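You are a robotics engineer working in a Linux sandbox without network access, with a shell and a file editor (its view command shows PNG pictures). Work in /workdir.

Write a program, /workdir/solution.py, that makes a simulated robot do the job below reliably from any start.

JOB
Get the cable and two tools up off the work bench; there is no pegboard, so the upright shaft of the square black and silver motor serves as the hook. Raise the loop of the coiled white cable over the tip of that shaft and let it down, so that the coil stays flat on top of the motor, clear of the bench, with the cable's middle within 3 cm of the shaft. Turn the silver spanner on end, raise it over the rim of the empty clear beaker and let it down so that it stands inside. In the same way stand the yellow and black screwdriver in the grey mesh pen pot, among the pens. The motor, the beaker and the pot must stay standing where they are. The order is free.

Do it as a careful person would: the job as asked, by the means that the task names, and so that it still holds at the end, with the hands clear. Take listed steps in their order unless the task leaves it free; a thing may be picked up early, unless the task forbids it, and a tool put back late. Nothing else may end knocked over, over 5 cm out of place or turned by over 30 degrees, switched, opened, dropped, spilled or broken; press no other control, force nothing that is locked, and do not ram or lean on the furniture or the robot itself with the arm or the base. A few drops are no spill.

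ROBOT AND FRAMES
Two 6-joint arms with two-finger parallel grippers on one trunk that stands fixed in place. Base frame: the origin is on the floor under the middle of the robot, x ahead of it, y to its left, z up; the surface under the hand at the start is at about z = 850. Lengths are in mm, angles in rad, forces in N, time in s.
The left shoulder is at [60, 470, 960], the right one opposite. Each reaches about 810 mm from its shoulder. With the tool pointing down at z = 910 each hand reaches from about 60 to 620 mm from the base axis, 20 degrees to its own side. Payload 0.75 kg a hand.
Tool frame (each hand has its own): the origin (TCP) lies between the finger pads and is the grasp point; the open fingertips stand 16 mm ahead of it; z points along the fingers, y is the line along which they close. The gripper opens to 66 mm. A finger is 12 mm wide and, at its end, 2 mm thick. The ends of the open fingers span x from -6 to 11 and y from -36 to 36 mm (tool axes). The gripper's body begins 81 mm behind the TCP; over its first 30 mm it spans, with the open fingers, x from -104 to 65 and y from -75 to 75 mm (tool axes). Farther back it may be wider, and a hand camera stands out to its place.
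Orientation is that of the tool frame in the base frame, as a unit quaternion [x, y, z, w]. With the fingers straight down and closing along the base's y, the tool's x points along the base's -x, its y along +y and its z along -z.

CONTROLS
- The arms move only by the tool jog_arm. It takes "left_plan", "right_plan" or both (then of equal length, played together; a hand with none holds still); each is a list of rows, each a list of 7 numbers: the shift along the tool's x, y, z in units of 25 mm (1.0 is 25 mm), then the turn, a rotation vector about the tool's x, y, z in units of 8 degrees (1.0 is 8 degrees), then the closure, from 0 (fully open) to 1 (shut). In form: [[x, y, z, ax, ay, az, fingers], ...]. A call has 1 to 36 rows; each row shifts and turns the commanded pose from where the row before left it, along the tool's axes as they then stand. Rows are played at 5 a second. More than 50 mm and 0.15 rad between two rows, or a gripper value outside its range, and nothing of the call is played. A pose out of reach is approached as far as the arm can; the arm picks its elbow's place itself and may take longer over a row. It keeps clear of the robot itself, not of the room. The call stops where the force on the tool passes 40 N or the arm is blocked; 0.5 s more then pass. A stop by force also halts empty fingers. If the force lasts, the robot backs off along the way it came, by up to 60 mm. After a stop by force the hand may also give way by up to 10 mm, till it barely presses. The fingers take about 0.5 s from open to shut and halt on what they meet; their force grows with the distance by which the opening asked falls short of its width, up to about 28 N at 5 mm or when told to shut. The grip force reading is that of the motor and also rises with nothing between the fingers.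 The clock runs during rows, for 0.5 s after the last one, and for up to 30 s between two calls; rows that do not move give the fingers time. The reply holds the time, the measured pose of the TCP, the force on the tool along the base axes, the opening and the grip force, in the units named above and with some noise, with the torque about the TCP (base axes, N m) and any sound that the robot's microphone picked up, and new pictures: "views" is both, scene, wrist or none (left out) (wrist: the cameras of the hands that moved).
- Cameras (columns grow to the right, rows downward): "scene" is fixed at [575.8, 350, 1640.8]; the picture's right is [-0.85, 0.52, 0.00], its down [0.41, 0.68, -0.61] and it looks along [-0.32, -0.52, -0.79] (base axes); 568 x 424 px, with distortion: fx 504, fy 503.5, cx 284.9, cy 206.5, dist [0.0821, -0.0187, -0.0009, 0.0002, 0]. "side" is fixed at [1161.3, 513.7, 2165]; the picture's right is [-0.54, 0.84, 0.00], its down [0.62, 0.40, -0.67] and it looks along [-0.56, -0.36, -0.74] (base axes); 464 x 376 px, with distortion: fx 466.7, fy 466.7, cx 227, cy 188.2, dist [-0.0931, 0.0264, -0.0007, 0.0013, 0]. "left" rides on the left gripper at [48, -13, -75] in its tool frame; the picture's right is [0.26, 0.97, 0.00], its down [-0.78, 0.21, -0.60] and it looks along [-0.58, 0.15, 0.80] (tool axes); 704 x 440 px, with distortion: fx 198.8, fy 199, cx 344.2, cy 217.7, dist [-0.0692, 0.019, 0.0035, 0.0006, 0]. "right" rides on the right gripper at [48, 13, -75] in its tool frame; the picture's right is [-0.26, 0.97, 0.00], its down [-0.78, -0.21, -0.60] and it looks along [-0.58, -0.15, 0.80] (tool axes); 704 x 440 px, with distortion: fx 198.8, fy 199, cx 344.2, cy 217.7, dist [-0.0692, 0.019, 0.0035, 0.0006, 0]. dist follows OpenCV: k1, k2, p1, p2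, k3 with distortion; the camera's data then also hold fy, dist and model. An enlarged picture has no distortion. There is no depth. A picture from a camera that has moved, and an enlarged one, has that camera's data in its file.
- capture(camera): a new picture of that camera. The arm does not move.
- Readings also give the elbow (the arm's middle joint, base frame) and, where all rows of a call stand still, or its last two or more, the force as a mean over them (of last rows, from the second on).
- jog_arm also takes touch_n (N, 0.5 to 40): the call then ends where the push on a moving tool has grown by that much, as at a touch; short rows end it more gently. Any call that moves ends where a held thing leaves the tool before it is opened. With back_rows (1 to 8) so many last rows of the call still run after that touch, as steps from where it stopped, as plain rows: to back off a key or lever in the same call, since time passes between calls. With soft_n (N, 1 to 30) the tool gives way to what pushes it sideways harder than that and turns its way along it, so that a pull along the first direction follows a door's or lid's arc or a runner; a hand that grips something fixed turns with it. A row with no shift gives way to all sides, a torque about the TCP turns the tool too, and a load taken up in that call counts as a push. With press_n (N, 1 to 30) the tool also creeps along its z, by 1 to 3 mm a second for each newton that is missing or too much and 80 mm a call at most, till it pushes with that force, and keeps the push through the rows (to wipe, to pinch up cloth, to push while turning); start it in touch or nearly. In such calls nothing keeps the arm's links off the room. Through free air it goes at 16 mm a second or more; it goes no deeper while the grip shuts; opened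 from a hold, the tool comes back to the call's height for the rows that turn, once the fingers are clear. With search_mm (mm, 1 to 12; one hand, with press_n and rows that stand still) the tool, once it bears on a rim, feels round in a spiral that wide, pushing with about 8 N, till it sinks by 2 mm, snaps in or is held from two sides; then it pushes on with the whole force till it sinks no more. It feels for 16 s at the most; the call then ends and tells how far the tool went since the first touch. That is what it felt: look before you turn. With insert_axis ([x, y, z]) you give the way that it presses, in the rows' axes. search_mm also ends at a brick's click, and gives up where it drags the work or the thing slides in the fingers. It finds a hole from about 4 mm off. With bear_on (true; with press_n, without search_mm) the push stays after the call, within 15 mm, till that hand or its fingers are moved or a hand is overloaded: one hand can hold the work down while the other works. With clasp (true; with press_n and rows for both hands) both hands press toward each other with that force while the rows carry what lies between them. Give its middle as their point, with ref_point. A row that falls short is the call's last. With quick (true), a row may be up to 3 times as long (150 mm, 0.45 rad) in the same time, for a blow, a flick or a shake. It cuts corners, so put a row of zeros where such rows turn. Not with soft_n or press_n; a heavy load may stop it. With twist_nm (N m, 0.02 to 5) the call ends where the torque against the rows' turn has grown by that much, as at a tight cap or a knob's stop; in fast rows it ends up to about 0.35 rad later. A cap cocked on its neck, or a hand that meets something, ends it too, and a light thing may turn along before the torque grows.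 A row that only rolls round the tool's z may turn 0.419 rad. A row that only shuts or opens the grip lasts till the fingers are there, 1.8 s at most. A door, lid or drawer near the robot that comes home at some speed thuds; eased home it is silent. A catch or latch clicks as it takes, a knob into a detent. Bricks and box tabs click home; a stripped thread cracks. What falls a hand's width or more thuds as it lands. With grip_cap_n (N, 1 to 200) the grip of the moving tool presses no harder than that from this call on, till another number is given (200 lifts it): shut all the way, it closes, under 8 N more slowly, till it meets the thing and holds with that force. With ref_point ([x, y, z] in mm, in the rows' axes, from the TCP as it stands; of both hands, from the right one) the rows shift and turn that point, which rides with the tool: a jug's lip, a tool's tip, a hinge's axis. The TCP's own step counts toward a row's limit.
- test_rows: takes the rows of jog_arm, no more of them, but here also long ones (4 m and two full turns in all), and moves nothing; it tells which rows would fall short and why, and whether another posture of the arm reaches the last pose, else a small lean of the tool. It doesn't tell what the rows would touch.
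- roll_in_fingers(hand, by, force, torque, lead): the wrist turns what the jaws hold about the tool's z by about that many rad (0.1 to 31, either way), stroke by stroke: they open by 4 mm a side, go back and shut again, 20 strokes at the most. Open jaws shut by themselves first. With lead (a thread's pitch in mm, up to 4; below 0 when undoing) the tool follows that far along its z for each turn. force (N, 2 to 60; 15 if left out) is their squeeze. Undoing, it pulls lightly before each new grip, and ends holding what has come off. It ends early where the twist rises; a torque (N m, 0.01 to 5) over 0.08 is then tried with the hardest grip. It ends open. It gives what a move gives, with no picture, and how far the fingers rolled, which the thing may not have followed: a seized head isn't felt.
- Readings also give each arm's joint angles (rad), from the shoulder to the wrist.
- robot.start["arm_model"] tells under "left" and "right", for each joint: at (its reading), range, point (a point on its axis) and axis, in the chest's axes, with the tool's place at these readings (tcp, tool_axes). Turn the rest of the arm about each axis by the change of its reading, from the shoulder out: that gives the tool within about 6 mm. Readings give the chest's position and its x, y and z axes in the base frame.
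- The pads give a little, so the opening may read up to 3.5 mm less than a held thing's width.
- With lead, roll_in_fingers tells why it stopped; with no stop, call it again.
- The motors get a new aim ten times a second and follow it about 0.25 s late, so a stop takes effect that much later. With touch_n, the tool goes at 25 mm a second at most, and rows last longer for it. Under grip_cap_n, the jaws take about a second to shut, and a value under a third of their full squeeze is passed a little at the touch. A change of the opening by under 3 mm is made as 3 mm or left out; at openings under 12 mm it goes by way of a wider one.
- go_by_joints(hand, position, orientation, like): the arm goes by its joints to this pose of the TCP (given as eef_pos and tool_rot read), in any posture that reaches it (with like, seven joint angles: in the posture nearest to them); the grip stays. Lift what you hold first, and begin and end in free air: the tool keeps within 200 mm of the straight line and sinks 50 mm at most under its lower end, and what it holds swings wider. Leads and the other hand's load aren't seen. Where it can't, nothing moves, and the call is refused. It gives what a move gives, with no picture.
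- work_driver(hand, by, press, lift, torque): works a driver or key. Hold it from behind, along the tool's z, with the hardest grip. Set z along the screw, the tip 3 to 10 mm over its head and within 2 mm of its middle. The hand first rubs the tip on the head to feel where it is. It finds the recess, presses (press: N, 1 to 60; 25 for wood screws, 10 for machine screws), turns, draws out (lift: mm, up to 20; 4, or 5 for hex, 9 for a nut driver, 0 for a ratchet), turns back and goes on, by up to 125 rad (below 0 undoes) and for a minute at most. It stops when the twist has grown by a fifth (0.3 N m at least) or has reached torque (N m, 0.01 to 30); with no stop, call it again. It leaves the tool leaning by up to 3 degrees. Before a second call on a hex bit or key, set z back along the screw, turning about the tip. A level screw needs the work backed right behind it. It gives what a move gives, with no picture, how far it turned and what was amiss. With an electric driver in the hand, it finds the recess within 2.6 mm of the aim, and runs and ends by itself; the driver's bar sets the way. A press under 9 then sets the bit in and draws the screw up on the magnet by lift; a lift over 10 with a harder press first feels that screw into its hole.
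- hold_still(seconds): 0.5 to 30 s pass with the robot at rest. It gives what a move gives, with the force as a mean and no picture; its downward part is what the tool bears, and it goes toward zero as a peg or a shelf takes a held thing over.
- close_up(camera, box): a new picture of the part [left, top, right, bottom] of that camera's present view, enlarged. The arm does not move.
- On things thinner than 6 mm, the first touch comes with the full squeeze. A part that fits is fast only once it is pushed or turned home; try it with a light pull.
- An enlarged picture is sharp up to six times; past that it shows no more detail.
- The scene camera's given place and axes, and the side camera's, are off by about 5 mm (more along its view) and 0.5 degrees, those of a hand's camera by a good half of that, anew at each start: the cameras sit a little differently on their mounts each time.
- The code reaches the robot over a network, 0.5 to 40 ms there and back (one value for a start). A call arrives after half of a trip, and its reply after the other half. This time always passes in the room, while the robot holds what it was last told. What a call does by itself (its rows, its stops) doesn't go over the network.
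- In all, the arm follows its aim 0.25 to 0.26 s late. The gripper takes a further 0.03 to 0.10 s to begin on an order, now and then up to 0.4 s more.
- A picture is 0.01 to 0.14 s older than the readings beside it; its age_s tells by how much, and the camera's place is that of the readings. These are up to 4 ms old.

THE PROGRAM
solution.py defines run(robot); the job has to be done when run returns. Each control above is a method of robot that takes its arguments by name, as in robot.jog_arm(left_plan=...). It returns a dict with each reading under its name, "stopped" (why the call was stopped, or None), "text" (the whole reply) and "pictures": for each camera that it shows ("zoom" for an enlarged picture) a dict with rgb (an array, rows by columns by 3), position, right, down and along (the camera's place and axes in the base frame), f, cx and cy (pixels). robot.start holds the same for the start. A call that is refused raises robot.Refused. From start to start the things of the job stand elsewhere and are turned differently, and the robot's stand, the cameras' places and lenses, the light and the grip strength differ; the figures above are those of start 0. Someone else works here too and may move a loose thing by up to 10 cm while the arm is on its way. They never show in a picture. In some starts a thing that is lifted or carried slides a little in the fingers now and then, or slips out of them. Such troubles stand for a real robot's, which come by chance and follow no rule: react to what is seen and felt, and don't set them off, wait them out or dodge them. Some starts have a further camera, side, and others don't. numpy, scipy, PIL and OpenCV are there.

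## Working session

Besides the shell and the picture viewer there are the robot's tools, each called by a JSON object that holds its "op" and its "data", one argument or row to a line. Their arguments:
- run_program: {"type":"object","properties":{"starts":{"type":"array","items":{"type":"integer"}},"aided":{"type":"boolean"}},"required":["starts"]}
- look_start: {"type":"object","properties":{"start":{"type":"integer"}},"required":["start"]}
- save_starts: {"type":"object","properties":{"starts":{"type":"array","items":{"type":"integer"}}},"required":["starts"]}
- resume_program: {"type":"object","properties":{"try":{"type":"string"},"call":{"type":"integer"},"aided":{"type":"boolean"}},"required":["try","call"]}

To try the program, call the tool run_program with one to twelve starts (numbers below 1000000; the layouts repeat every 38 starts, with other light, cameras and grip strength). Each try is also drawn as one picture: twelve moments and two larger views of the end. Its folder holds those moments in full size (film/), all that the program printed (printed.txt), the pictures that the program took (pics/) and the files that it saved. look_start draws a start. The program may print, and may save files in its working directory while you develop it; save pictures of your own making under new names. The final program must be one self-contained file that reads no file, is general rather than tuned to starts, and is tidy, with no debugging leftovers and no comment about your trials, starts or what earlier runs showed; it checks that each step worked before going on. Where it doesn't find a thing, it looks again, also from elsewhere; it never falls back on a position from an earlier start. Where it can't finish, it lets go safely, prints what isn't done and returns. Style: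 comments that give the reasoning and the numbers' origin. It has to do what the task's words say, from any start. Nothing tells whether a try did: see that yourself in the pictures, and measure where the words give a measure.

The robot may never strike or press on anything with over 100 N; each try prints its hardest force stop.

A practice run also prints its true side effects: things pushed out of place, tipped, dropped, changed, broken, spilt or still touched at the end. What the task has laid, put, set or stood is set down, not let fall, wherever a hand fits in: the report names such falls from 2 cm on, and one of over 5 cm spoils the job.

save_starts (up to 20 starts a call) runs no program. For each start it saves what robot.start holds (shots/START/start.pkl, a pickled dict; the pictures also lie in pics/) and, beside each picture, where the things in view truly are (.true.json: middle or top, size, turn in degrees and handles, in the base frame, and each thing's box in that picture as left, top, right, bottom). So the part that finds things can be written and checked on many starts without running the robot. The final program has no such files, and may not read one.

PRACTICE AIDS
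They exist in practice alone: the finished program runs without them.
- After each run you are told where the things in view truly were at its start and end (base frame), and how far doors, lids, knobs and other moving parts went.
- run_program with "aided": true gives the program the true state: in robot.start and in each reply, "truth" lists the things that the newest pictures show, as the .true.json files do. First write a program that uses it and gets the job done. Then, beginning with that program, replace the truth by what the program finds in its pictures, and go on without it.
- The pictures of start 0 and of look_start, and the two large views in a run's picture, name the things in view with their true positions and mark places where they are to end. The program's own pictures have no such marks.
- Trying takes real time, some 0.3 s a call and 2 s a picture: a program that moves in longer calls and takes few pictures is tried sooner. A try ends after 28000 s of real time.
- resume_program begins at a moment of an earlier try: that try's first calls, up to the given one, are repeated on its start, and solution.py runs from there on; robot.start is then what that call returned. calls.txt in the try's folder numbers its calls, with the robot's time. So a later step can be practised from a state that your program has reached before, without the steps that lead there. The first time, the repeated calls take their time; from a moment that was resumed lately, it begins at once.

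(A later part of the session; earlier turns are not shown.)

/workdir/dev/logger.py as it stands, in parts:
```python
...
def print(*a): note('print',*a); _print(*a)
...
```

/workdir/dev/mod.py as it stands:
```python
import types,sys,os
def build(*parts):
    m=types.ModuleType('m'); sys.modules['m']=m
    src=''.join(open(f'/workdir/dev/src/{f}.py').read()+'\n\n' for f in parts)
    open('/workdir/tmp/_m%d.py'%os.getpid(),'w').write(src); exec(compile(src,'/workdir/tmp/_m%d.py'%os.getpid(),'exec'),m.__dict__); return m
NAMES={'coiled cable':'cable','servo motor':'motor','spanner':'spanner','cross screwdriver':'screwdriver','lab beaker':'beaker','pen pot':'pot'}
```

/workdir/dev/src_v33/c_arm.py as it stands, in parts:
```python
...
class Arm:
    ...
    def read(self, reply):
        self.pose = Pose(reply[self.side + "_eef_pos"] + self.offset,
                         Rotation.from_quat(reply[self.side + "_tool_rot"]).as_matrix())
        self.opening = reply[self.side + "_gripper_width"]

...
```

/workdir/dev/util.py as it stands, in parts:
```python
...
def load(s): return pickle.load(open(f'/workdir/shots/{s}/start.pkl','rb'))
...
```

```bash
cd /workdir/dev; cat src/d_plan.py
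```

```text
# ----------------------------------------------------------------------------------------------------------------------
# Planning. Options are ranked by a cost, in which 1 is a slight drawback and 5 a serious one.
# ----------------------------------------------------------------------------------------------------------------------

CLUTTER_TOP = BENCH + 80  # the trays, balls and instruments round the work area are not modelled; they end below this
ABOVE_ALL = BENCH + 160  # clears the pens, which are the tallest things at the start
SAFE_GAP = 8.0  # about the error of a sighted hand: less than this may touch
GOOD_GAP = 30.0  # allows for the hand's body, 100 mm from the fingers, being 6 degrees off as well
WIDE_GAP = 50.0  # allows for an arm on its way, which is not sighted and trails its command
GRIP_OPENING = {"cable": 34.0, "spanner": 42.0, "screwdriver": 62.0}  # the part's width and 12 to 15 mm to each side
LET_GO = {"cable": 20.0, "spanner": 40.0, "screwdriver": 64.0}  # one finger is between the cable and the shaft
# Where along a tool to grip it, with the cost. Far from the end that goes down, the hand stays well above the rim and
# the pens. But the spanner's shank flares beyond -42 and +48, where the pads meet it in a point and it swivels.
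GRIP_SPOTS = {"spanner": {40: 0, -30: 0.7, 30: 0.7, -22: 2, 48: 3}, "screwdriver": {-70: 0, -58: 0.5, -46: 2}}
# How far a thing is let down: from 24 mm above the shaft's tip, 38 mm above the rim, or 18 mm above the pens.
HOVER = {"cable": 48.0, "spanner": 130.0, "screwdriver": 158.0}


class Room:
    """What one arm has to keep clear of: the things (but those named in `without`), the trunk and the other arm."""

    def __init__(self, things, stood, arms, arm, without=()):
        self.arm, self.things = arm, things
        self.rods = [rod for name, pose in things.items() if name not in without for rod in rods(name, pose)]
        self.rods += [rod for name in stood for rod in rods("stood tool", things[name])]
        self.rods.append((np.zeros(3), 2000 * UP, 40))
        for other in arms:
            self.rods.append((other.shoulder - 130 * UP, other.shoulder + 40 * UP, 85))
            if other is not arm:
                tool = other.pose
                wrist = tool.apply((0, 0, -HAND))
                elbow = forward(other.shoulder, other.joints(tool))[1]
                self.rods += [(tool.apply((0, 0, 16)), tool.apply((0, 0, -81)), 70),
                              (tool.apply((-15, 0, -75)), tool.apply((-15, 0, -135)), 110),
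                              (tool.p, wrist, 50), (wrist, elbow, 50), (elbow, other.shoulder, 50)]
        self.bounds = [(np.minimum(a, b) - r, np.maximum(a, b) + r) for a, b, r in self.rods]
        # The work area: the bench between the robot and the things of the job.
        corners = [pose.p[:2] for pose in things.values()] + [other.shoulder[:2] for other in arms]
        self.sides = ConvexHull(corners + [(-100, 0)]).equations

    def over_clutter(self, points):
        """Gap to whatever may stand outside the work area, which takes in 45 mm round the middles of the things.

        It is only a guess that something is there, so this never falls below SAFE_GAP and forbids nothing.
        """
        inside = 45 - (points[:, :2] @ self.sides[:, :2].T + self.sides[:, 2]).max(1)
        return np.maximum(np.maximum(inside, points[:, 2] - CLUTTER_TOP), SAFE_GAP).min()

    def limbs(self, tool, opening):
        """Points in the fingers, in the hand's body and along the forearm, with the hand at `tool`."""
        fingers, body = (tool.apply(points) for points in self.arm.shape(opening))
        elbow = forward(self.arm.shoulder, self.arm.joints(tool))[1]
        return fingers, body, np.linspace(tool.apply((0, 0, -HAND)), elbow, 8)

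    def ball_gap(self, points, radii):
        """The least gap, up to WIDE_GAP, of balls with radii up to 35 mm."""
        low, high = points.min(0) - 35 - WIDE_GAP, points.max(0) + 35 + WIDE_GAP
        near = [rod for rod, (a, b) in zip(self.rods, self.bounds) if (a < high).all() and (b > low).all()]
        return min([WIDE_GAP] + [(rod_distance(points, rod) - radii).min() for rod in near])

    def gaps(self, tool, opening, load=None):
        """The gap of arm and load to the known things, and that of the hand's body to the bench and its clutter."""
        fingers, body, forearm = self.limbs(tool, opening)
        to_things = min(self.ball_gap(np.concatenate([fingers, body]), 0), self.ball_gap(forearm, 35))
        if load is not None:
            to_things = min(to_things, self.ball_gap(tool.apply(load[:, :3]), load[:, 3]))
        return np.array([to_things, min(body[:, 2].min() - BENCH, self.over_clutter(body))])

    def way(self, goal, opening, load=None, swayed=None):
        """A free path to `goal`. `load` is what is carried, `swayed` all that it would cover if it pivoted.

        A straight line in joint angles never leaves the joints' ranges. It is arched upward at the shoulder by various
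        amounts, with the wrist turning early or late. The path wins that is shortest, with each stretch weighted by
        how near it comes to things and how low it hangs.
        """
        arm = self.arm
        swayed = np.array([(0.0, 0, 16, 0)]) if swayed is None else swayed  # of an empty hand, the fingertips
        # A path that begins or ends in a tight place must not get tighter on the way.
        least = min(SAFE_GAP, min(self.gaps(pose, opening, load).min() for pose in (arm.pose, goal)) - 3)
        q0, q1 = arm.joints(arm.pose), arm.joints(goal)
        t = np.linspace(0, 1, int(np.abs(q1 - q0).max() / 0.07) + 8)[1:-1]  # 0.07 rad move the hand some 30 mm
        best, limit = None, np.inf
        for arch, wrist_lead in itertools.product((0, 0.1, 0.2, 0.35, 0.5, 0.7), (0, 0.9, -0.9)):
            path = q0 + np.outer(t, q1 - q0)
            path[:, 1] -= arch * np.sin(np.pi * t) ** 0.6
            path[:, 3:] += np.outer(wrist_lead * t * (1 - t), (q1 - q0)[3:])
            poses = [forward(arm.shoulder, q)[0] for q in path] + [goal]
            cost = 0
            for before, pose in zip([arm.pose] + poses, poses):
                gap, balls = self.gaps(pose, opening, load).min(), pose.apply(swayed[:, :3])
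                risk = (2 * ((WIDE_GAP - min(gap, self.ball_gap(balls, swayed[:, 3]) + 10)) / 20) ** 3
                        + (max(ABOVE_ALL - balls[:, 2].min(), 0) / 40) ** 2)
                cost += np.inf if gap < least else (0.5 + risk) * stride(before, pose)
                if cost >= limit:
                    break
            else:
                best, limit = poses, cost
        if best is None:
            raise Setback("there is no free way for the arm")
        return best

    def clear_share(self, tool, camera, points):
        """The share of the points that a camera at this place sees past the arm, with the hand at `tool`."""
        fingers, body, forearm = self.limbs(tool, 20)
        solid = np.concatenate([fingers, body, forearm]) - camera
        radii = np.repeat([5, 12, 40], [len(fingers), len(body), len(forearm)])[:, None]
        along = solid @ unit(points - camera).T
        aside = (solid ** 2).sum(1)[:, None] - along ** 2
        hidden = ((aside < radii ** 2) & (along < np.linalg.norm(points - camera, axis=1))).any(0)
        return 1 - hidden.mean()


LEAST_SLACK = 0.06  # what each joint must have left at a waypoint, since the command lies beyond the sagging arm


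def raised(arm, pose, most):
    """`pose`, lifted by `most` or as far as the arm reaches."""
    for lift in np.arange(most, 0, -10.0):
        if arm.slack(pose.shifted(lift * UP)) > LEAST_SLACK:
            return pose.shifted(lift * UP)
    return pose


def lookout(arm, R, spot):
    """A pose with orientation R, above the other things if it can be, whose fingers point at `spot`."""
    for height, inward in itertools.product((ABOVE_ALL, ABOVE_ALL - 30, ABOVE_ALL - 60), range(0, 81, 20)):
        back = (height - spot[2]) / -R[2, 2] + 16
        pose = Pose(spot - back * R[:, 2] + inward * unit((arm.shoulder - spot) * (1, 1, 0)), R)
        if arm.slack(pose) > LEAST_SLACK:
            return pose
    raise Setback("the hand cannot get a view of it")


def berth(room, eyes, space):
    """Where to park a hand, high above the things and close to its shoulder, so that the cameras see most of `space`.

    Drawn in toward the trunk it is out of most cameras' way; for one behind the robot it is better straight ahead.
    """
    shoulder = room.arm.shoulder
    poses = [Pose(shoulder * (1, 1, 0) + 215 * level(heading) + (BENCH + 280) * UP, pointing(heading))
             for heading in (-0.9 * np.sign(shoulder[1]), 0)]
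    drawn_in, ahead = (sum(room.clear_share(pose, eye, space) for eye in eyes) for pose in poses)
    return poses[int(ahead > drawn_in + 0.02)]


def shortfall(*gaps):
    """Cost of the tightest of these pairs of gaps: nothing from GOOD_GAP on, 5 at SAFE_GAP, forbidden at a touch."""
    least = np.min(gaps, 0)
    if least.min() < 0:
        return np.inf
    return ((np.maximum(GOOD_GAP - least, 0) / 10) ** 2 + np.maximum(SAFE_GAP - least, 0)).sum()


def strain(arm, poses):
    """Cost of working near the end of a joint's range, where too little is left for corrections."""
    slack = min(arm.slack(pose) for pose in poses)
    return np.inf if slack < 0.02 else 30 * max(0.4 - slack, 0) ** 2 + 100 * max(0.16 - slack, 0)


def grasps(name):
    """The (cost, pose) of the ways to grip a thing, in its own frame, each with the lower fingertip on the bench.

    Upright fingers grip best. Leaning them extends the reach, and rolling them moves the hand away from a neighbour.
    """
    half = GRIP_OPENING[name] / 2 + 2
    tips = np.array([(x, y, 16) for x in (-5, 7) for y in (-half, half)])

    def grasp(spot, heading, lean, flipped, roll=0.0):
        R = turn(roll * level(heading)) @ pointing(heading, lean, flipped)
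        depth = (REST[name] + (tips @ R[2]).min() - R[2, 0]) / R[2, 2]
        return Pose(spot - R @ (1, 0, depth), R)  # the middle of the pads is 1 mm along the tool's x

    if name == "cable":
        # The coil is pinched by its wall, so that it stays round and open. Best is 0.9 rad to either side of the point
        # opposite the plugs: nearer to the weight than there, yet clear of the plugs.
        angles, leans = np.radians(np.arange(60, 301, 20)), np.radians([0, 12, 24, 32, 38])
        for angle, side, lean in itertools.product(angles, (1, -1), leans):
            cost = 2 * lean + 0.8 * (abs(angle - np.pi) - 0.9) ** 2
            yield cost, grasp(RING_R * level(angle), angle + side * np.pi / 2, lean, False)
        return
    # Rolled fingers meet the handle's edges instead of its flats and hold less firmly, so they are a last resort.
    # A flipped hand has its camera toward the long end of the tool, and so sees most of it.
    rolls = np.radians([0, 10, -10, 18, -18] if name == "screwdriver" else [0])
    leans = np.radians([-20, -10, 0, 10, 20, 30])
    for (spot, cost), roll, lean, flipped in itertools.product(GRIP_SPOTS[name].items(), rolls, leans, (True, False)):
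        cost += 4 * abs(lean) + 3 * bool(roll) + 4 * abs(roll) + 0.7 * (not flipped)
        yield cost, grasp(np.array([spot, 0, 0]), np.pi * (spot > 0), lean, flipped, roll)


def in_hand(name, grip):
    """The thing's pose in the hand's frame. The screwdriver lies nose down, between its thick handle and its tip."""
    return grip.inverse() @ Pose(-3.5 * UP, rot_y(0.08)) if name == "screwdriver" else grip.inverse()


def load_balls(name, held):
    balls = carried_balls(name)
    return np.column_stack([held.apply(balls[:, :3]), balls[:, 3]])


@dataclass
class Placing:
    """The hand's poses for putting a thing in its place: above it, down, eased off once open, and away."""
    cost: float
    above: Pose
    down: Pose
    eased: Pose
    away: Pose

    @property
    def slope(self):
        """The way up from `down`, scaled to a rise of 1."""
        step = self.above.p - self.down.p
        return step / step[2]


def stances(name, heading, target):
    """How a tool may be stood by a hand that points along `heading`: (cost, bearing of its lean, lean, tip, way up).

    It is stood already leaning, so that once let go it only tips the last bit onto the rim, in a known direction.
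    """
    if name == "spanner":
        # It leans away from the hand, so that it falls out of the open fingers.
        for cost, lean in ((0, 12), (0.5, 18)):
            yield cost, heading, np.radians(lean), -3 * level(heading), UP
        return
    # The screwdriver is top heavy: with its tip in the middle it would lean so far as to topple out. So the tip goes to
    # the far wall, beside the foot of one pen, and the handle leans into the gap next to another. It enters aslant, to
    # pass inside the rim, and preferably leans against a finger, which then eases it onto the rim.
    for pen, side in itertools.product((0, 120, 240), (1, -1)):
        toward = bearing(target.R[:, 0]) + np.radians(pen + 35 * side)
        foot = -25 * level(toward) + 12 * side * level(toward + np.pi / 2)
        yield 6 * np.cos(toward - heading) ** 2, toward, np.radians(20), foot, UP + 0.2 * level(toward)


def placings(name, held, target):
    """The ways of putting a thing that sits at `held` in the hand onto or into `target`."""
    headings = np.radians(np.arange(0, 360, 15))
    if name == "cable":
        for yaw in headings:
            flat = rot_z(yaw) @ (np.eye(3) if held.R[2, 2] < 0 else np.diag([1.0, -1, -1]))
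            to_coil = unit((flat @ held.R.T @ held.p) * (1, 1, 0))
            # The shaft goes 10 mm off the coil's middle toward the plugs, which brings the cable's middle to 12 mm from
            # it and the weight over the motor, and 2 mm away from the finger that is inside the coil.
            coil = Pose(target.p + (MOTOR_H + REST[name]) * UP - 10 * level(yaw) - 2 * to_coil, flat)
            down = coil @ held.inverse()
            yield Placing(0, down.shifted(HOVER[name] * UP), down, down, down.shifted(40 * UP))
        return
    tip, top = pivoted(name, held, 0.04).apply(tool_ends(name, held))  # the pads give a little under the tool's weight
    along = unit(tip - top)
    across = unit(np.cross((0, 0, 1), along))
    frame = np.stack([along, across, np.cross(along, across)])
    for heading in headings:
        for cost, toward, lean, foot, slope in stances(name, heading, target):
            way = -np.cos(lean) * UP - np.sin(lean) * level(toward)
            side = unit(np.cross(level(heading), way))
            R = np.stack([way, side, np.cross(way, side)], 1) @ frame
            down = Pose(target.p + FLOOR * UP + foot - R @ tip, R)
            # The open fingers follow the screwdriver as it tips by some 10 degrees more, then draw straight back.
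            eased = down.shifted(22 * (name == "screwdriver") * level(toward))
            away = eased.shifted(-40 * R[:, 2] + 10 * UP)
            yield Placing(cost, down.shifted(HOVER[name] * slope), down, eased, away)


def best_placing(room, eyes, name, held, target, start, habit=0.15, limit=np.inf, shun=()):
    """The cheapest placing that costs less than `limit`, or None.

    `eyes` are the places of the fixed cameras. Turning the wrist away from `start` costs `habit` for each radian, and
    orientations near those in `shun` are avoided. The quickly reckoned costs come first, to rule out most options.
    """
    arm, options = room.arm, []
    q0 = arm.joints(start)
    for placing in placings(name, held, target):
        q = arm.joints(placing.above)
        if joint_room(q) > 0.02:
            placing.cost += strain(arm, [placing.above, placing.down, placing.away]) + habit * np.abs(q - q0)[3:].sum()
            placing.cost += 20 * sum(np.linalg.norm(turn_between(R, placing.above.R)) < 0.45 for R in shun)
            options.append(placing)
    load = load_balls(name, held)
    mouth = target.apply([(*32 * level(a)[:2], 85) for a in np.arange(8) * np.pi / 4])
    best = None
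    for placing in sorted(options, key=lambda option: option.cost):
        if placing.cost >= limit:
            break
        if name == "cable":
            # The plugs overhang the motor. They must not hang over a thing that the hand has yet to get at.
            plugs = placing.down.apply(load[-4:, :3])
            under = plugs * (1, 1, 0) + (BENCH + 10) * UP
            others = [rod for other, pose in room.things.items() if other not in ("cable", "motor")
                      for rod in rods(other, pose)]
            crowding = min([np.inf] + [rod_distance(under, rod).min() for rod in others])
            placing.cost += (max(80 - crowding, 0) / 30) ** 2
            # The fingers are meant to come near the motor, so their gap is taken from above it.
            placing.cost += shortfall(room.gaps(placing.above, LET_GO[name]) + 12,
                                      (crowding, room.over_clutter(plugs) + SAFE_GAP))
        else:
            # By the time it draws back the hand's place is well known, so less room will do for that.
            retreat = [room.gaps(pose, LET_GO[name]) + 10 for pose in (placing.eased, placing.away)]
            placing.cost += shortfall(room.gaps(placing.down, LET_GO[name]), *retreat)
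        if placing.cost >= limit:
            continue
        # One camera at least has to see both the thing and its target past the arm, and a tool's droop from the side.
        wanted = placing.above.apply(load[:, :3]), mouth
        shares = [min(room.clear_share(placing.above, eye, points) for points in wanted) for eye in eyes]
        placing.cost += 8 * (1 - max(shares)) ** 2 + 2 * (1 - min(shares)) ** 2
        if name in LENGTH:
            sideways = np.abs(unit(np.array(eyes) - placing.above.p) @ placing.above.R[:, 1])
            placing.cost += 10 * max(0.3 - (shares * sideways).max(), 0)
        if placing.cost < limit:
            best, limit = placing, placing.cost
    return best


def best_grasp(rooms, eyes, name, thing, target, tried, habit=0.0):
    """The arm and grip for which picking and placing together cost least, so that no regrip is needed.

    A grip costs more each time that it was `tried`, and `habit` for each radian that the hand has to turn for it.
    """
    options = []
    for room in rooms:
        for cost, grip in grasps(name):
            tool = thing @ grip
            cost += strain(room.arm, [tool, tool.shifted(60 * UP)])
            cost += sum(side == room.arm.side and np.allclose(grip.R, old.R) for side, old in tried)
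            options.append((cost + habit * np.linalg.norm(turn_between(room.arm.pose.R, tool.R)), room, grip))
    best, limit = None, np.inf
    for cost, room, grip in sorted(options, key=lambda option: option[0]):
        if cost >= limit:
            break
        tool = thing @ grip
        cost += shortfall(*(room.gaps(tool.shifted(lift * UP), GRIP_OPENING[name]) for lift in (0, 35, 70, 105)))
        if cost >= limit:
            continue
        placing = best_placing(room, eyes, name, in_hand(name, grip), target, tool, limit=limit - cost)
        if placing:
            best, limit = (room.arm, grip), cost + placing.cost
    if best is None:
        raise Setback("no hand can take it from where it lies")
    return best
```

```bash
cd /workdir/dev; cat src/c_arm.py; sed -n 1,120p src/a_geom.py
```

```text
# ----------------------------------------------------------------------------------------------------------------------
# Moving an arm
# ----------------------------------------------------------------------------------------------------------------------

class Setback(Exception):
    """A step did not work out."""


OPEN = 66.0  # the gripper's full opening
OVERSHOOT = 28.0  # sinking this far past the aim is more than sag and sighting explain: nothing is underneath
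# Speeds, in mm to a row; rows are played at 5 a second.
FREE_SPEED, CARRY_SPEED, NEAR_SPEED, EASE_SPEED = 35.0, 22.0, 18.0, 6.0


class Arm:
    """One arm, moved by poses in the base frame.

    `pose` is the reading plus `offset`, the correction that the latest sight or touch gave for this posture.
    `aim` is the commanded pose, from which the next rows count.
    """

    def __init__(self, robot, side):
        self.robot, self.side = robot, side
        start = robot.start
        self.shoulder = np.array(start["chest position"]) + start["arm_model"][side]["point"][1]
        self.offset = np.zeros(3)
        self.closure = 0.0
        self.shapes = {}
        self.read(start)
        self.aim = self.pose

    def read(self, reply):
        self.pose = Pose(reply[self.side + "_eef_pos"] + self.offset,
                         Rotation.from_quat(reply[self.side + "_tool_rot"]).as_matrix())
        self.opening = reply[self.side + "_gripper_width"]

    def correct(self, by):
        """Note that the hand is `by` away from where it was thought to be. Over 60 mm in all is not believed."""
        by = np.clip(self.offset + by, -60, 60) - self.offset
        self.offset, self.shoulder = self.offset + by, self.shoulder + by
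        self.pose, self.aim = self.pose.shifted(by), self.aim.shifted(by)

    def joints(self, pose):
        return inverse(self.shoulder, pose)

    def slack(self, pose):
        return joint_room(self.joints(pose))

    def shape(self, opening):
        """Points that fill the fingers, and points that fill the rest of the hand, in the tool frame."""
        key = round(opening / 4)
        if key not in self.shapes:
            blocks = [fill(block) for block in hand_blocks(self.side, 4 * key)]
            self.shapes[key] = np.concatenate(blocks[:4]), np.concatenate(blocks[4:])
        return self.shapes[key]

    def solids(self):
        """The hand's blocks and the arm's two links (70 mm thick), where they are now."""
        elbow = forward(self.shoulder, self.joints(self.pose))[1]
        wrist = self.pose.apply((0, 0, -HAND))
        cube = 35 * np.array(list(itertools.product((-1, 1), repeat=3)))
        links = [np.concatenate([elbow + cube, end + cube]) for end in (self.shoulder, wrist)]
        return [self.pose.apply(fill(block)) for block in hand_blocks(self.side, self.opening)] + links

    def holds(self):
        return self.closure == 1 and self.opening > 1

    def play(self, poses, closures=None, **options):
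        """Go through these poses, one to a row. Any stop, such as by force or for a lost load, is a setback."""
        rows, last = [], self.aim
        for pose, closure in zip(poses, closures or [self.closure] * len(poses)):
            step = last.inverse() @ pose
            twist = np.degrees(turn_between(np.eye(3), step.R))
            rows.append([*(step.p / 25).tolist(), *(twist / 8).tolist(), closure])  # jog_arm's units
            last = pose
        self.closure = rows[-1][6]
        for first in range(0, len(rows), 36):
            reply = self.robot.jog_arm(**{self.side + "_plan": rows[first:first + 36]}, views="none", **options)
            self.read(reply)
            if reply["stopped"]:
                self.aim = self.pose
                raise Setback(f"the {self.side} arm was {reply['stopped']}")
        # The place counts on from the reading, so that each move makes up for the sag that the one before has left.
        self.aim = Pose(self.pose.p, last.R)

    def glide(self, poses, speed):
        """Follow a path, easing in and out so that a held thing is not shaken loose. `speed` is the top speed."""
        sag = self.aim.R @ self.pose.R.T
        poses = [self.aim] + [Pose(pose.p, sag @ pose.R) for pose in poses]
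        lengths = np.cumsum([0] + [stride(a, b) for a, b in zip(poses, poses[1:])])
        count = int(1.5 * lengths[-1] / speed) + 1  # the cubic below peaks at 1.5 times its mean speed
        t = np.arange(1, count + 1) / count
        places = np.interp((3 * t ** 2 - 2 * t ** 3) * lengths[-1], lengths, np.arange(len(poses)))
        first = np.minimum(places.astype(int), len(poses) - 2)
        self.play([poses[i].toward(poses[i + 1], s - i) for i, s in zip(first, places)])

    def settle(self, pose):
        """The soft joints stop short, so ask again until the hand is there. Heights are left to touch."""
        for _ in range(3):
            if flat_distance(pose.p, self.pose.p) < 2.5 and abs(pose.p[2] - self.pose.p[2]) < 8:
                break
            self.glide([pose], NEAR_SPEED)

    def move(self, pose):
        self.glide([pose], NEAR_SPEED)
        self.settle(pose)

    def release(self, opening):
        """Open the fingers. The rise takes off the push of the set-down, or the hand would drop as it lets go."""
        self.play([self.aim.shifted(lift * UP) for lift in (5, 10, 15)], [1 - opening / OPEN] * 3)

    def press(self, rows, closure, slope=UP):
        """Creep down against `slope`. With friction on top, 3 N is still too little to tip or harm anything."""
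        self.play([self.aim] * rows, [closure] * rows, press_n=3, insert_axis=(-unit(slope) @ self.aim.R).tolist())

    def shut(self):
        """Close the fingers with their tips kept on the bench. A stop by force halts them, so then ask once more."""
        try:
            self.press(6, 1.0)
        except Setback:
            self.play([self.aim] * 5, [1.0] * 5)

    def lower(self, pose, slope=UP, overshoot=OVERSHOOT):
        """Creep down toward `pose` until something bears the hand, and return how far above `pose` that was.

        Friction hides a light touch in the force reading, so resting is told by the hand's not sinking any more.
        Through free air it makes 1.5 mm a row or more, and under 0.2 mm it is at rest. Between the strokes it is
        brought back onto its line while there is still room for that.
        """
        for stroke in range(12):
            height = self.pose.p[2]
            rows = int(np.clip((height - pose.p[2]) / 1.5 + 4, 6, 16))
            self.press(rows, self.closure, slope)
            short = self.pose.p[2] - pose.p[2]
            if (stroke and height - self.pose.p[2] < 0.2 * rows) or short < -overshoot:
                break
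            on_line = pose.shifted(short * slope)
            if short > 20 and flat_distance(self.pose.p, on_line.p) > 4:
                self.glide([on_line], NEAR_SPEED)
        return short
"""Lay the coiled cable over the motor's shaft, stand the spanner in the beaker and the screwdriver in the pen pot.

The cameras give no depth, but each thing has a known shape and rests on the bench, so it is found by sliding a model
of that shape over the pictures. The fixed cameras are off by about 5 mm and the arms' readings by some millimetres and
degrees, which is more than a grip allows. So every fine move is made relative to what is seen or felt:
  - the fingers are aimed by the hand's own camera,
  - a carried thing is aimed by finding it and its target in the same picture,
  - heights come from touch: the hand creeps down with a light push until it rests.
Each step is checked. One that fails raises Setback; what is held is then put back and the thing is tried afresh.

Lengths are in mm and angles in rad, in the base frame unless said otherwise.
"""
import itertools
from dataclasses import dataclass

import cv2
import numpy as np
from scipy.spatial import ConvexHull
from scipy.spatial.transform import Rotation

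# ----------------------------------------------------------------------------------------------------------------------
# Geometry of the things and of the robot
# ----------------------------------------------------------------------------------------------------------------------

BENCH = 850.0  # height of the bench top, as the task gives it
UP = np.array([0.0, 0.0, 1.0])

# Measured sizes of the things. A lying thing has its origin in its middle (the cable: in the middle of its coil) and
# its x toward the cable's plugs, the spanner's ring or the screwdriver's tip. A standing thing has it under its axis.
RING_R, RING_TUBE = 30.0, 5.5  # radius of the coil, and half the thickness of its windings
RING_TO_MIDDLE = 21.5  # the plugs stick out on one side, which puts the cable's middle this far from the coil's
MOTOR_H, SHAFT_H = 70.0, 94.0  # top of the motor's body and tip of its shaft, above the bench
RIM_H, FLOOR = 96.0, 4.0  # rim and inner floor of the beaker and of the pot, which agree within 2 mm
LENGTH = {"spanner": 172.0, "screwdriver": 204.0}
REST = {"cable": 6.0, "spanner": 4.0, "screwdriver": 15.0}  # height of the origin above what the thing lies on
TARGET = {"cable": "motor", "spanner": "beaker", "screwdriver": "pot"}


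def unit(v):
    return v / np.linalg.norm(v, axis=-1, keepdims=True)


def level(angle):
    """The level unit vector with this bearing."""
    return np.array([np.cos(angle), np.sin(angle), 0.0])


def bearing(v):
    return np.arctan2(v[1], v[0])


def rot_y(a):
    c, s = np.cos(a), np.sin(a)
    return np.array([[c, 0, s], [0, 1, 0], [-s, 0, c]])


def rot_z(a):
    c, s = np.cos(a), np.sin(a)
    return np.array([[c, -s, 0], [s, c, 0], [0, 0, 1]])


def turn(vector):
    return Rotation.from_rotvec(vector).as_matrix()


def turn_between(a, b):
    """The rotation vector that takes orientation a to b."""
    return Rotation.from_matrix(b @ a.T).as_rotvec()


def flat_distance(a, b):
    return np.linalg.norm((a - b)[:2])


@dataclass
class Pose:
    """A place p and an orientation R. In a @ b, b is given in the frame of a."""
    p: np.ndarray
    R: np.ndarray

    def __matmul__(self, other):
        return Pose(self.p + self.R @ other.p, self.R @ other.R)

    def inverse(self):
        return Pose(-self.R.T @ self.p, self.R.T)

    def apply(self, points):
        return self.p + np.asarray(points, float) @ self.R.T

    def shifted(self, by):
        return Pose(self.p + by, self.R)

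    def toward(self, other, t):
        return Pose(self.p + t * (other.p - self.p), turn(t * turn_between(self.R, other.R)) @ self.R)


def stride(a, b):
    """Length of a move. A radian counts as 240 mm, so that a 35 mm row stays under jog_arm's limit of 0.15 rad."""
    return max(np.linalg.norm(b.p - a.p), 240 * np.linalg.norm(turn_between(a.R, b.R))) + 1e-6


def long_end(name, held):
    """Which end of a tool (+1 or -1 along its x) goes down. `held` is the tool's pose in the hand's frame.

    The screwdriver goes in tip first; the spanner with the end that is farther from the fingers.
    """
    return 1 if name == "screwdriver" or held.R[:, 0] @ held.p > 0 else -1


def tool_ends(name, held):
    """The end that goes down and the one that stays up, in the tool's own frame."""
    return np.outer((1, -1), (long_end(name, held) * LENGTH[name] / 2, 0, 0))


def pivoted(name, held, droop, swing=0.0):
    """`held` after the tool's long end has sunk by `droop` and swung aside by `swing` between the pads.

    The fingertips, 16 mm ahead of the TCP, stand on the bench at the grip, so the hinge is REST short of them.
    """
    hinge = np.array([0, 0, 16 - REST[name]])
```

```bash
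cd /workdir/dev; cat > slips.py <<'E'
import pickle,glob,numpy as np,os,sys
from mod import NAMES
for f in sorted(glob.glob('/workdir/runs/*/log.pkl')):
    pr=os.path.dirname(f)+'/printed.txt'
    if not os.path.exists(pr) or not any(k in open(pr).read() for k in('left the tool','slipped')): continue
    L=[e for e in pickle.load(open(f,'rb')) if 'R' in e]
    T={}
    for i,e in enumerate(L):
        R=e['R']
        if 'left the tool' in (R.get('stopped') or ''):
            s='left' if 'left_plan' in e['kw'] else 'right'; p=np.array(R[s+'_eef_pos'])
            c=[(np.linalg.norm(np.array(t['centre'])-L[i-1]['R'][s+'_eef_pos']),n) for n,t in T.items() if n in('cable','spanner','screwdriver')]
            n=min(c)[1] if c else None; after=None
            for e2 in L[i+1:i+8]:
                for t in e2['R'].get('truth',[]):
                    if NAMES.get(t['name'])==n and 'centre' in t: after=t
                if after: break
            if after is None:
                for t in R.get('truth',[]):
                    if NAMES.get(t['name'])==n and 'centre' in t: after=t
            run=f.split('/')[-2]
            print(run,int(run.split('start')[1].split('_')[0])%38,n,'hand',p.round(),'before',T.get(n) and np.round(T[n]['centre']),'after',after and np.round(after['centre']),after and round(after['tilt']))
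        for t in R.get('truth',[]):
            if t['name'] in NAMES and 'centre' in t: T[NAMES[t['name']]]=t
E
python slips.py; ls /workdir/runs | wc -l
```

```text
006_start1 1 cable hand [ 240. -162.  975.] before [ 266. -201.  857.] after [ 245. -203.  857.] 0
006_start2 2 spanner hand [ 366. -174.  979.] before [ 361. -218.  854.] after [ 432. -176.  854.] 179
008_start12 12 spanner hand [ 330. -364.  981.] before [ 333. -312.  854.] after [ 328. -346.  854.] 1
008_start4 4 spanner hand [ 365. -350. 1013.] before [ 361. -288.  967.] after [ 349. -396.  854.] 179
008_start4 4 screwdriver hand [ 498.  172. 1005.] before [426. 142. 935.] after [452. 159. 875.] 50
009_start14 14 spanner hand [ 450. -142.  970.] before [ 482. -178.  955.] after [ 555. -125.  885.] 158
009_start2 2 spanner hand [ 363. -178.  980.] before [ 362. -201.  921.] after [ 444. -189.  854.] 1
009_start2 2 spanner hand [ 402. -306.  980.] before [ 434. -270.  854.] after [ 414. -306.  854.] 1
009_start2 2 spanner hand [ 426. -264.  978.] before [ 412. -305.  854.] after [ 427. -272.  854.] 1
009_start2 2 spanner hand [ 437. -230.  978.] before [ 426. -271.  854.] after [ 435. -252.  854.] 1
009_start34 34 spanner hand [ 385. -447. 1013.] before [ 406. -466.  958.] after [ 367. -534.  862.] 90
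010_start2 2 spanner hand [ 454. -247.  992.] before [ 429. -274.  873.] after [ 447. -248.  862.] 90
010_start2 2 spanner hand [ 468. -213. 1004.] before [ 436. -249.  878.] after [ 459. -209.  862.] 90
010_start2 2 spanner hand [ 460. -183.  986.] before [ 447. -209.  879.] after [ 459. -196.  862.] 90
010_start2 2 spanner hand [ 396. -186.  961.] before [ 417. -167.  879.] after [ 417. -168.  862.] 90
011_start2 2 spanner hand [ 371. -294. 1292.] before [ 360. -209.  934.] after [ 402. -273.  854.] 179
011_start26 26 spanner hand [ 314. -341.  957.] before [ 315. -291.  854.] after [ 311. -300.  854.] 1
011_start36 36 screwdriver hand [315. 181. 932.] before [277. 243. 866.] after [280. 253. 865.] 22
011_start4 4 spanner hand [ 364. -318.  956.] before [ 339. -348.  854.] after [ 340. -347.  854.] 1
011_start4 4 spanner hand [ 363. -312.  944.] before [ 337. -345.  854.] after [ 338. -353.  854.] 1
012_start26 26 screwdriver hand [336. 195. 977.] before [310. 114. 866.] after [321. 126. 866.] 43
012_start26 26 screwdriver hand [346. 206. 975.] before [320. 126. 866.] after [335. 128. 858.] 173
012_start4 4 screwdriver hand [468. 176. 958.] before [414. 142. 862.] after [408. 160. 858.] 173
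012_start5 5 screwdriver hand [260. 303. 984.] before [258. 230. 865.] after [257. 247. 865.] 0
014_start0 0 screwdriver hand [342.  93. 972.] before [297. 137. 866.] after [311. 143. 865.] 0
014_start6 6 spanner hand [ 339. -115.  953.] before [ 335. -159.  854.] after [ 329. -157.  854.] 1
015_start30 30 spanner hand [ 397. -459.  986.] before [ 418. -422.  954.] after [ 453. -466.  854.] 179
015_start33 33 spanner hand [ 249. -410. 1159.] before [ 272. -362.  931.] after [ 258. -429.  854.] 1
016_start33 33 screwdriver hand [ 254.  118. 1054.] before [258. 177. 916.] after [230. 144. 865.] 65
017_start19 19 screwdriver hand [244. 264. 988.] before [311. 225. 866.] after [268. 238. 865.] 0
019_start1 1 screwdriver hand [246. 225. 953.] before [282. 142. 866.] after [285. 154. 865.] 0
019_start2 2 spanner hand [ 361. -178.  978.] before [ 360. -218.  854.] after [ 394. -193.  854.] 179
020_start22 22 spanner hand [ 328. -316.  940.] before [ 298. -338.  854.] after [ 296. -339.  854.] 1
020_start26 26 spanner hand [ 312. -353.  952.] before [ 314. -291.  854.] after [ 308. -299.  854.] 1
020_start26 26 spanner hand [ 303. -361.  967.] before [ 307. -298.  854.] after [ 300. -311.  854.] 1
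020_start26 26 spanner hand [ 422. -248. 1068.] before [ 416. -239. 1031.] after [ 413. -347.  856.] 178
020_start36 36 spanner hand [ 277. -327.  985.] before [ 297. -283.  854.] after [ 272. -331.  854.] 1
020_start36 36 spanner hand [ 285. -300.  916.] before [ 273. -332.  854.] after [ 268. -335.  854.] 1
020_start5 5 cable hand [311.  38. 967.] before [326.   5. 860.] after [318.  12. 857.] 0
021_start26 26 screwdriver hand [334. 196. 975.] before [309. 114. 866.] after [343. 118. 858.] 157
021_start26 26 screwdriver hand [365. 199. 956.] before [342. 118. 858.] after [341. 125. 858.] 157
021_start6 6 spanner hand [ 272. -289.  973.] before [ 280. -224.  854.] after [ 266. -247.  854.] 1
030_start243 15 spanner hand [ 292. -240.  933.] before [ 291. -190.  854.] after [ 286. -195.  854.] 1
030_start243 15 spanner hand [ 280. -262. 1053.] before [ 277. -197.  970.] after [ 306. -302.  862.] 90
030_start243 15 spanner hand [ 297. -256.  965.] before [ 308. -302.  862.] after [ 305. -294.  862.] 90
030_start272 6 spanner hand [ 281. -197.  963.] before [ 274. -224.  854.] after [ 270. -216.  854.] 1
176Traceback (most recent call last):
  File "/workdir/dev/slips.py", line 12, in <module>
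    c=[(np.linalg.norm(np.array(t['centre'])-L[i-1]['R'][s+'_eef_pos']),n) for n,t in T.items() if n in('cable','spanner','screwdriver')]
                                             ~~~~~~~~~~~^^^^^^^^^^^^^^
KeyError: 'right_eef_pos'
```

```bash
cd /workdir/dev; cat > cnt.py <<'E'
import pickle,glob,numpy as np,sys
from mod import NAMES
for f in sorted(sum([glob.glob(f'/workdir/runs/{r}_*/log.pkl') for r in sys.argv[1:]],[])):
    L=pickle.load(open(f,'rb')); out=[]
    for e in L:
        if e['name']=='note':
            w=e['words']
            if w[0]=='sight' and not w[9]: out.append('%s%d'%(w[1][:2],w[4]))
            if w[0]=='lowered': out.append('(%d)'%w[2])
    P=L[0]['R']['pictures']
    print(f.split('/')[-2],'el',[int(np.degrees(np.arcsin(-P[c]['along'][2]))) for c in('scene','side')],' '.join(out))
E
python cnt.py 030 034 033 032; sed -n 120,240p src/a_geom.py
```

```text
030_start138 el [41, 43] ca1 ca1 (-3) sp2 sp2 sp2 sc2 (1) sp2 (-1)
030_start200 el [39, 41] ca2 ca2 ca2 ca2 (0) sp2 (0) sc2 sc2 (-3)
030_start218 el [29, 32] ca2 ca2 (0) sp1 (-14) sp1 (11) sc2 (0)
030_start225 el [31, 45] ca1 (2) sp1 sp1 (-3) sc2 sc2 (1)
030_start228 el [33, 35] ca2 ca2 (3) sp2 sp2 (-6) sc2 sc2 (0)
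030_start243 el [53, 48] ca1 (0) sc2 (3) sp1 sp1 (-12)
030_start251 el [44, 31] ca2 ca2 ca2 ca2 (0) sp2 (0) sc2 sc2 (-7)
030_start260 el [51, 47] ca1 ca1 (6) sp1 sp1 (8) sc2 (-2)
030_start271 el [38, 40] ca1 ca1 (12) sp1 (8) sc2 (0)
030_start272 el [35, 50] ca2 (7) sp1 sp1 (95) sp1 sp1 (-2) sc2 (2)
032_start218 el [29, 32] ca1 (5) ca1 (-1) sp1 (5) sc1 (9) sc1 (0)
032_start225 el [31, 45] ca1 ca1 (-5) ca1 ca1 (0) sp1 sp1 (-4) sc1 sc1 sc1 (4)
032_start228 el [33, 35] ca1 ca1 ca1 ca1 (1) ca1 (1) sp1 sp1 sp1 (3) sc1 sc1 (2)
032_start23 el [38, 38] ca1 ca1 (-1) sp1 sp1 sp1 (0) sc1 sc1 sc1 (-8)
032_start271 el [38, 40] ca1 (3) sp1 sp1 (10) sc1 (5) sc1 (4)
032_start272 el [35, 50] ca1 ca1 (-3) sp1 sp1 (-3) sc1 (5)
033_start12 el [43, 50] ca1 ca1 (2) sp1 (3) sc1 (5)
033_start225 el [31, 45] ca1 ca1 (14) ca1 (1) ca1 (-1) sp1 sp1 (0) sc1 sc1 sc1 (113) sc1 sc1 (0)
033_start228 el [33, 35] ca1 ca1 (2) ca1 (-1) sp1 sp1 (6) sc1 (2)
033_start260 el [51, 47] ca1 (3) sp1 (5) sc1 sc1 (5)
033_start271 el [38, 40] ca1 ca1 (2) sp1 sp1 (10) sc1 sc1 (11) sc1 sc1 sc1 (0)
033_start33 el [40, 38] ca1 (6) sp1 (-12) sc1 sc1 (11)
034_start301 el [48, 42] ca2 (4) sp2 (0) sc2 sc2 (5)
034_start309 el [48, 46] ca2 ca1 ca2 ca1 (-1) sp2 (4) sc2 sc2 (4)
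034_start316 el [43, 43] ca2 (4) sp2 (5) sc2 (2)
034_start319 el [53, 55] ca1 (0) sp2 (-1) sc2 (3)
034_start322 el [35, 35] ca2 ca2 (0) sp2 (0) sc2 sc2 sc2 sc2 (-1)
034_start325 el [52, 49] ca2 (4) sp2 (-15) sc1 (-10)
034_start327 el [45, 51] ca2 (0) sp2 (-2) sc2 sc2 (1)
034_start332 el [41, 40] ca2 (9) sp2 (0) sc2 (0)
034_start337 el [51, 43] ca2 (5) sp2 (-2) sc2 (1)
034_start343 el [47, 60] ca2 (5) sp2 (-7)
    hinge = np.array([0, 0, 16 - REST[name]])
    R = rot_z(swing) @ rot_y(-np.sign(long_end(name, held) * held.R[0, 0]) * droop)
    return Pose(hinge - R @ hinge, R) @ held


def pen_rods():
    """The three pens, fanned out against the pot's rim. A pen swings at a touch, so its 5 mm radius is padded."""
    return [(15.5 * level(a) + FLOOR * UP, 41 * level(a) + 144 * UP, 14) for a in np.radians([0, 120, 240])]


# What the arms must keep clear of, as cylinders (one end, other end, radius) round the measured shapes.
# A tool that stands in its pot may lean any way, so all the room that it could take up is kept free.
BODY = {
    "cable": [((0, 0, -6), (0, 0, 8), 35), ((35, 12, 0), (88, 12, 0), 7), ((35, -12, 0), (88, -12, 0), 7)],
    "spanner": [((-87, 0, 0), (87, 0, 0), 6), ((-73, 0, -3), (-73, 0, 4), 15), ((77, 0, -3), (77, 0, 5), 11)],
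    "screwdriver": [((-102, 0, 0), (6, 0, 0), 17), ((6, 0, 0), (102, 0, 0), 3)],
    "motor": [((0, 0, 0), (0, 0, MOTOR_H), 38), ((0, 0, 0), (0, 0, SHAFT_H), 4)],
    "beaker": [((0, 0, 0), (0, 0, 95), 38)],
    "pot": [((0, 0, 0), (0, 0, 98), 41)] + pen_rods(),
    "stood tool": [((0, 0, 95), (0, 0, 195), 70)],
}


def rods(name, pose):
    return [(pose.apply(a), pose.apply(b), r) for a, b, r in BODY[name]]


def rod_distance(points, rod):
    """Distance of each point from a cylinder, below zero inside it."""
    a, b, radius = rod
    length = np.linalg.norm(b - a)
    offset = points - (a + b) / 2
    along = offset @ ((b - a) / length)
    radial = np.sqrt(np.maximum((offset ** 2).sum(-1) - along ** 2, 0)) - radius
    axial = np.abs(along) - length / 2
    return np.hypot(np.maximum(radial, 0), np.maximum(axial, 0)) + np.minimum(np.maximum(radial, axial), 0)


def carried_balls(name):
    """A carried thing as balls (x, y, z, radius) in its own frame. The cable's last four are its plugs."""
    if name == "cable":
        ring = [(*RING_R * level(a), RING_TUBE) for a in np.arange(12) * np.pi / 6]
        return np.array(ring + [(x, y, 0, 6) for x in (58, 80) for y in (-13, 13)])
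    half = LENGTH[name] / 2
    return np.array([(x, 0, 0, (17 if x < 11 else 3) if name == "screwdriver" else 10)
                     for x in np.linspace(-half + 10, half - 4, 12)])


# Link lengths and joint ranges from the robot's arm_model. The elbow is offset, which kinks the upper arm. The ranges
# are drawn in a little, and at the elbow and the wrist's bend further, to stay away from the singular straight poses.
UPPER_ARM, FOREARM, HAND, KINK = 305.9, 300.0, 199.7, 0.1974
JOINT_LOW = np.array([-3.05, -1.81, 0.55, -3.05, 0.2, -3.05])
JOINT_HIGH = np.array([3.05, 1.22, 2.75, 3.05, 2.19, 3.05])


def forward(shoulder, q):
    """The pose of the TCP and the place of the elbow at these six joint angles."""
    heading = rot_z(q[0])
    elbow = shoulder + UPPER_ARM * (heading @ rot_y(q[1] + KINK))[:, 2]
    forearm = heading @ rot_y(q[1] + q[2])
    R = forearm @ rot_z(q[3]) @ rot_y(q[4]) @ rot_z(q[5])
    return Pose(elbow + FOREARM * forearm[:, 2] + HAND * R[:, 2], R), elbow


def inverse(shoulder, pose):
    """The joint angles for a pose of the TCP, elbow up. The three wrist axes meet in a point, so it is closed form."""
    w = pose.p - HAND * pose.R[:, 2] - shoulder
    bend = np.arccos(np.clip((w @ w - UPPER_ARM ** 2 - FOREARM ** 2) / (2 * UPPER_ARM * FOREARM), -1, 1))
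    lift = (np.arctan2(np.hypot(w[0], w[1]), w[2]) - KINK
            - np.arctan2(FOREARM * np.sin(bend), UPPER_ARM + FOREARM * np.cos(bend)))
    M = (rot_z(bearing(w)) @ rot_y(lift + bend + KINK)).T @ pose.R
    return np.array([bearing(w), lift, bend + KINK, np.arctan2(M[1, 2], M[0, 2]),
                     np.arccos(np.clip(M[2, 2], -1, 1)), np.arctan2(M[2, 1], -M[2, 0])])


def joint_room(q):
    """How far the tightest joint is from the end of its range; below zero if the pose is out of reach."""
    return min((q - JOINT_LOW).min(), (JOINT_HIGH - q).min())


def pointing(heading, lean=0.0, flipped=False):
    """Orientation with the fingers down, leaning toward `heading` and closing across it."""
    return rot_z(heading) @ rot_y(np.pi - lean) @ rot_z(np.pi * flipped)


def hand_blocks(side, opening):
    """The hand as blocks of eight corners in the tool frame, from the task's figures and the hand's outline.

    In order: two blocks for each finger, the rail that they run on, the camera, the long side of the body, the wrist.
    A block spans two rectangles, each given as (least x, greatest x, least y, greatest y, z).
    """
    def block(*ends):
        return np.array([[x, y, end[4]] for end in ends for x in end[:2] for y in end[2:4]], float)

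    blocks = []
    for sign in (1, -1):
        tip, root = sign * (opening / 2 + np.array([[0, 2], [0, 21]]))
        blocks += [block((-5, 7, *tip, 16), (-29, 31, *root, -50)),
                   block((-29, 31, *root, -50), (-24, 26, *root, -81))]
    y = 13 if side == "right" else -13
    return blocks + [block((-27, 27, -75, 75, -81), (-27, 27, -75, 75, -106)),
                     block((46, 65, y - 9, y + 9, -73), (27, 65, y - 9, y + 9, -95)),
                     block((-104, -60, -22, 22, -88), (-104, -25, -22, 22, -132)),
                     block((-25, 25, -30, 30, -106), (-25, 25, -30, 30, -220))]


def fill(block, spacing=16):
    """Points throughout a block, so close together that not even a pen's padded rod passes between them."""
    corners = block.reshape(2, 2, 2, 3)
    weights = []
    for direction in range(3):
        edge = np.linalg.norm(np.diff(corners, axis=direction), axis=-1).max()
        t = np.linspace(0, 1, int(edge / spacing) + 2)
        weights.append(np.stack([1 - t, t], 1))
    return np.einsum("ai,bj,ck,ijkx->abcx", *weights, corners).reshape(-1, 3)
```

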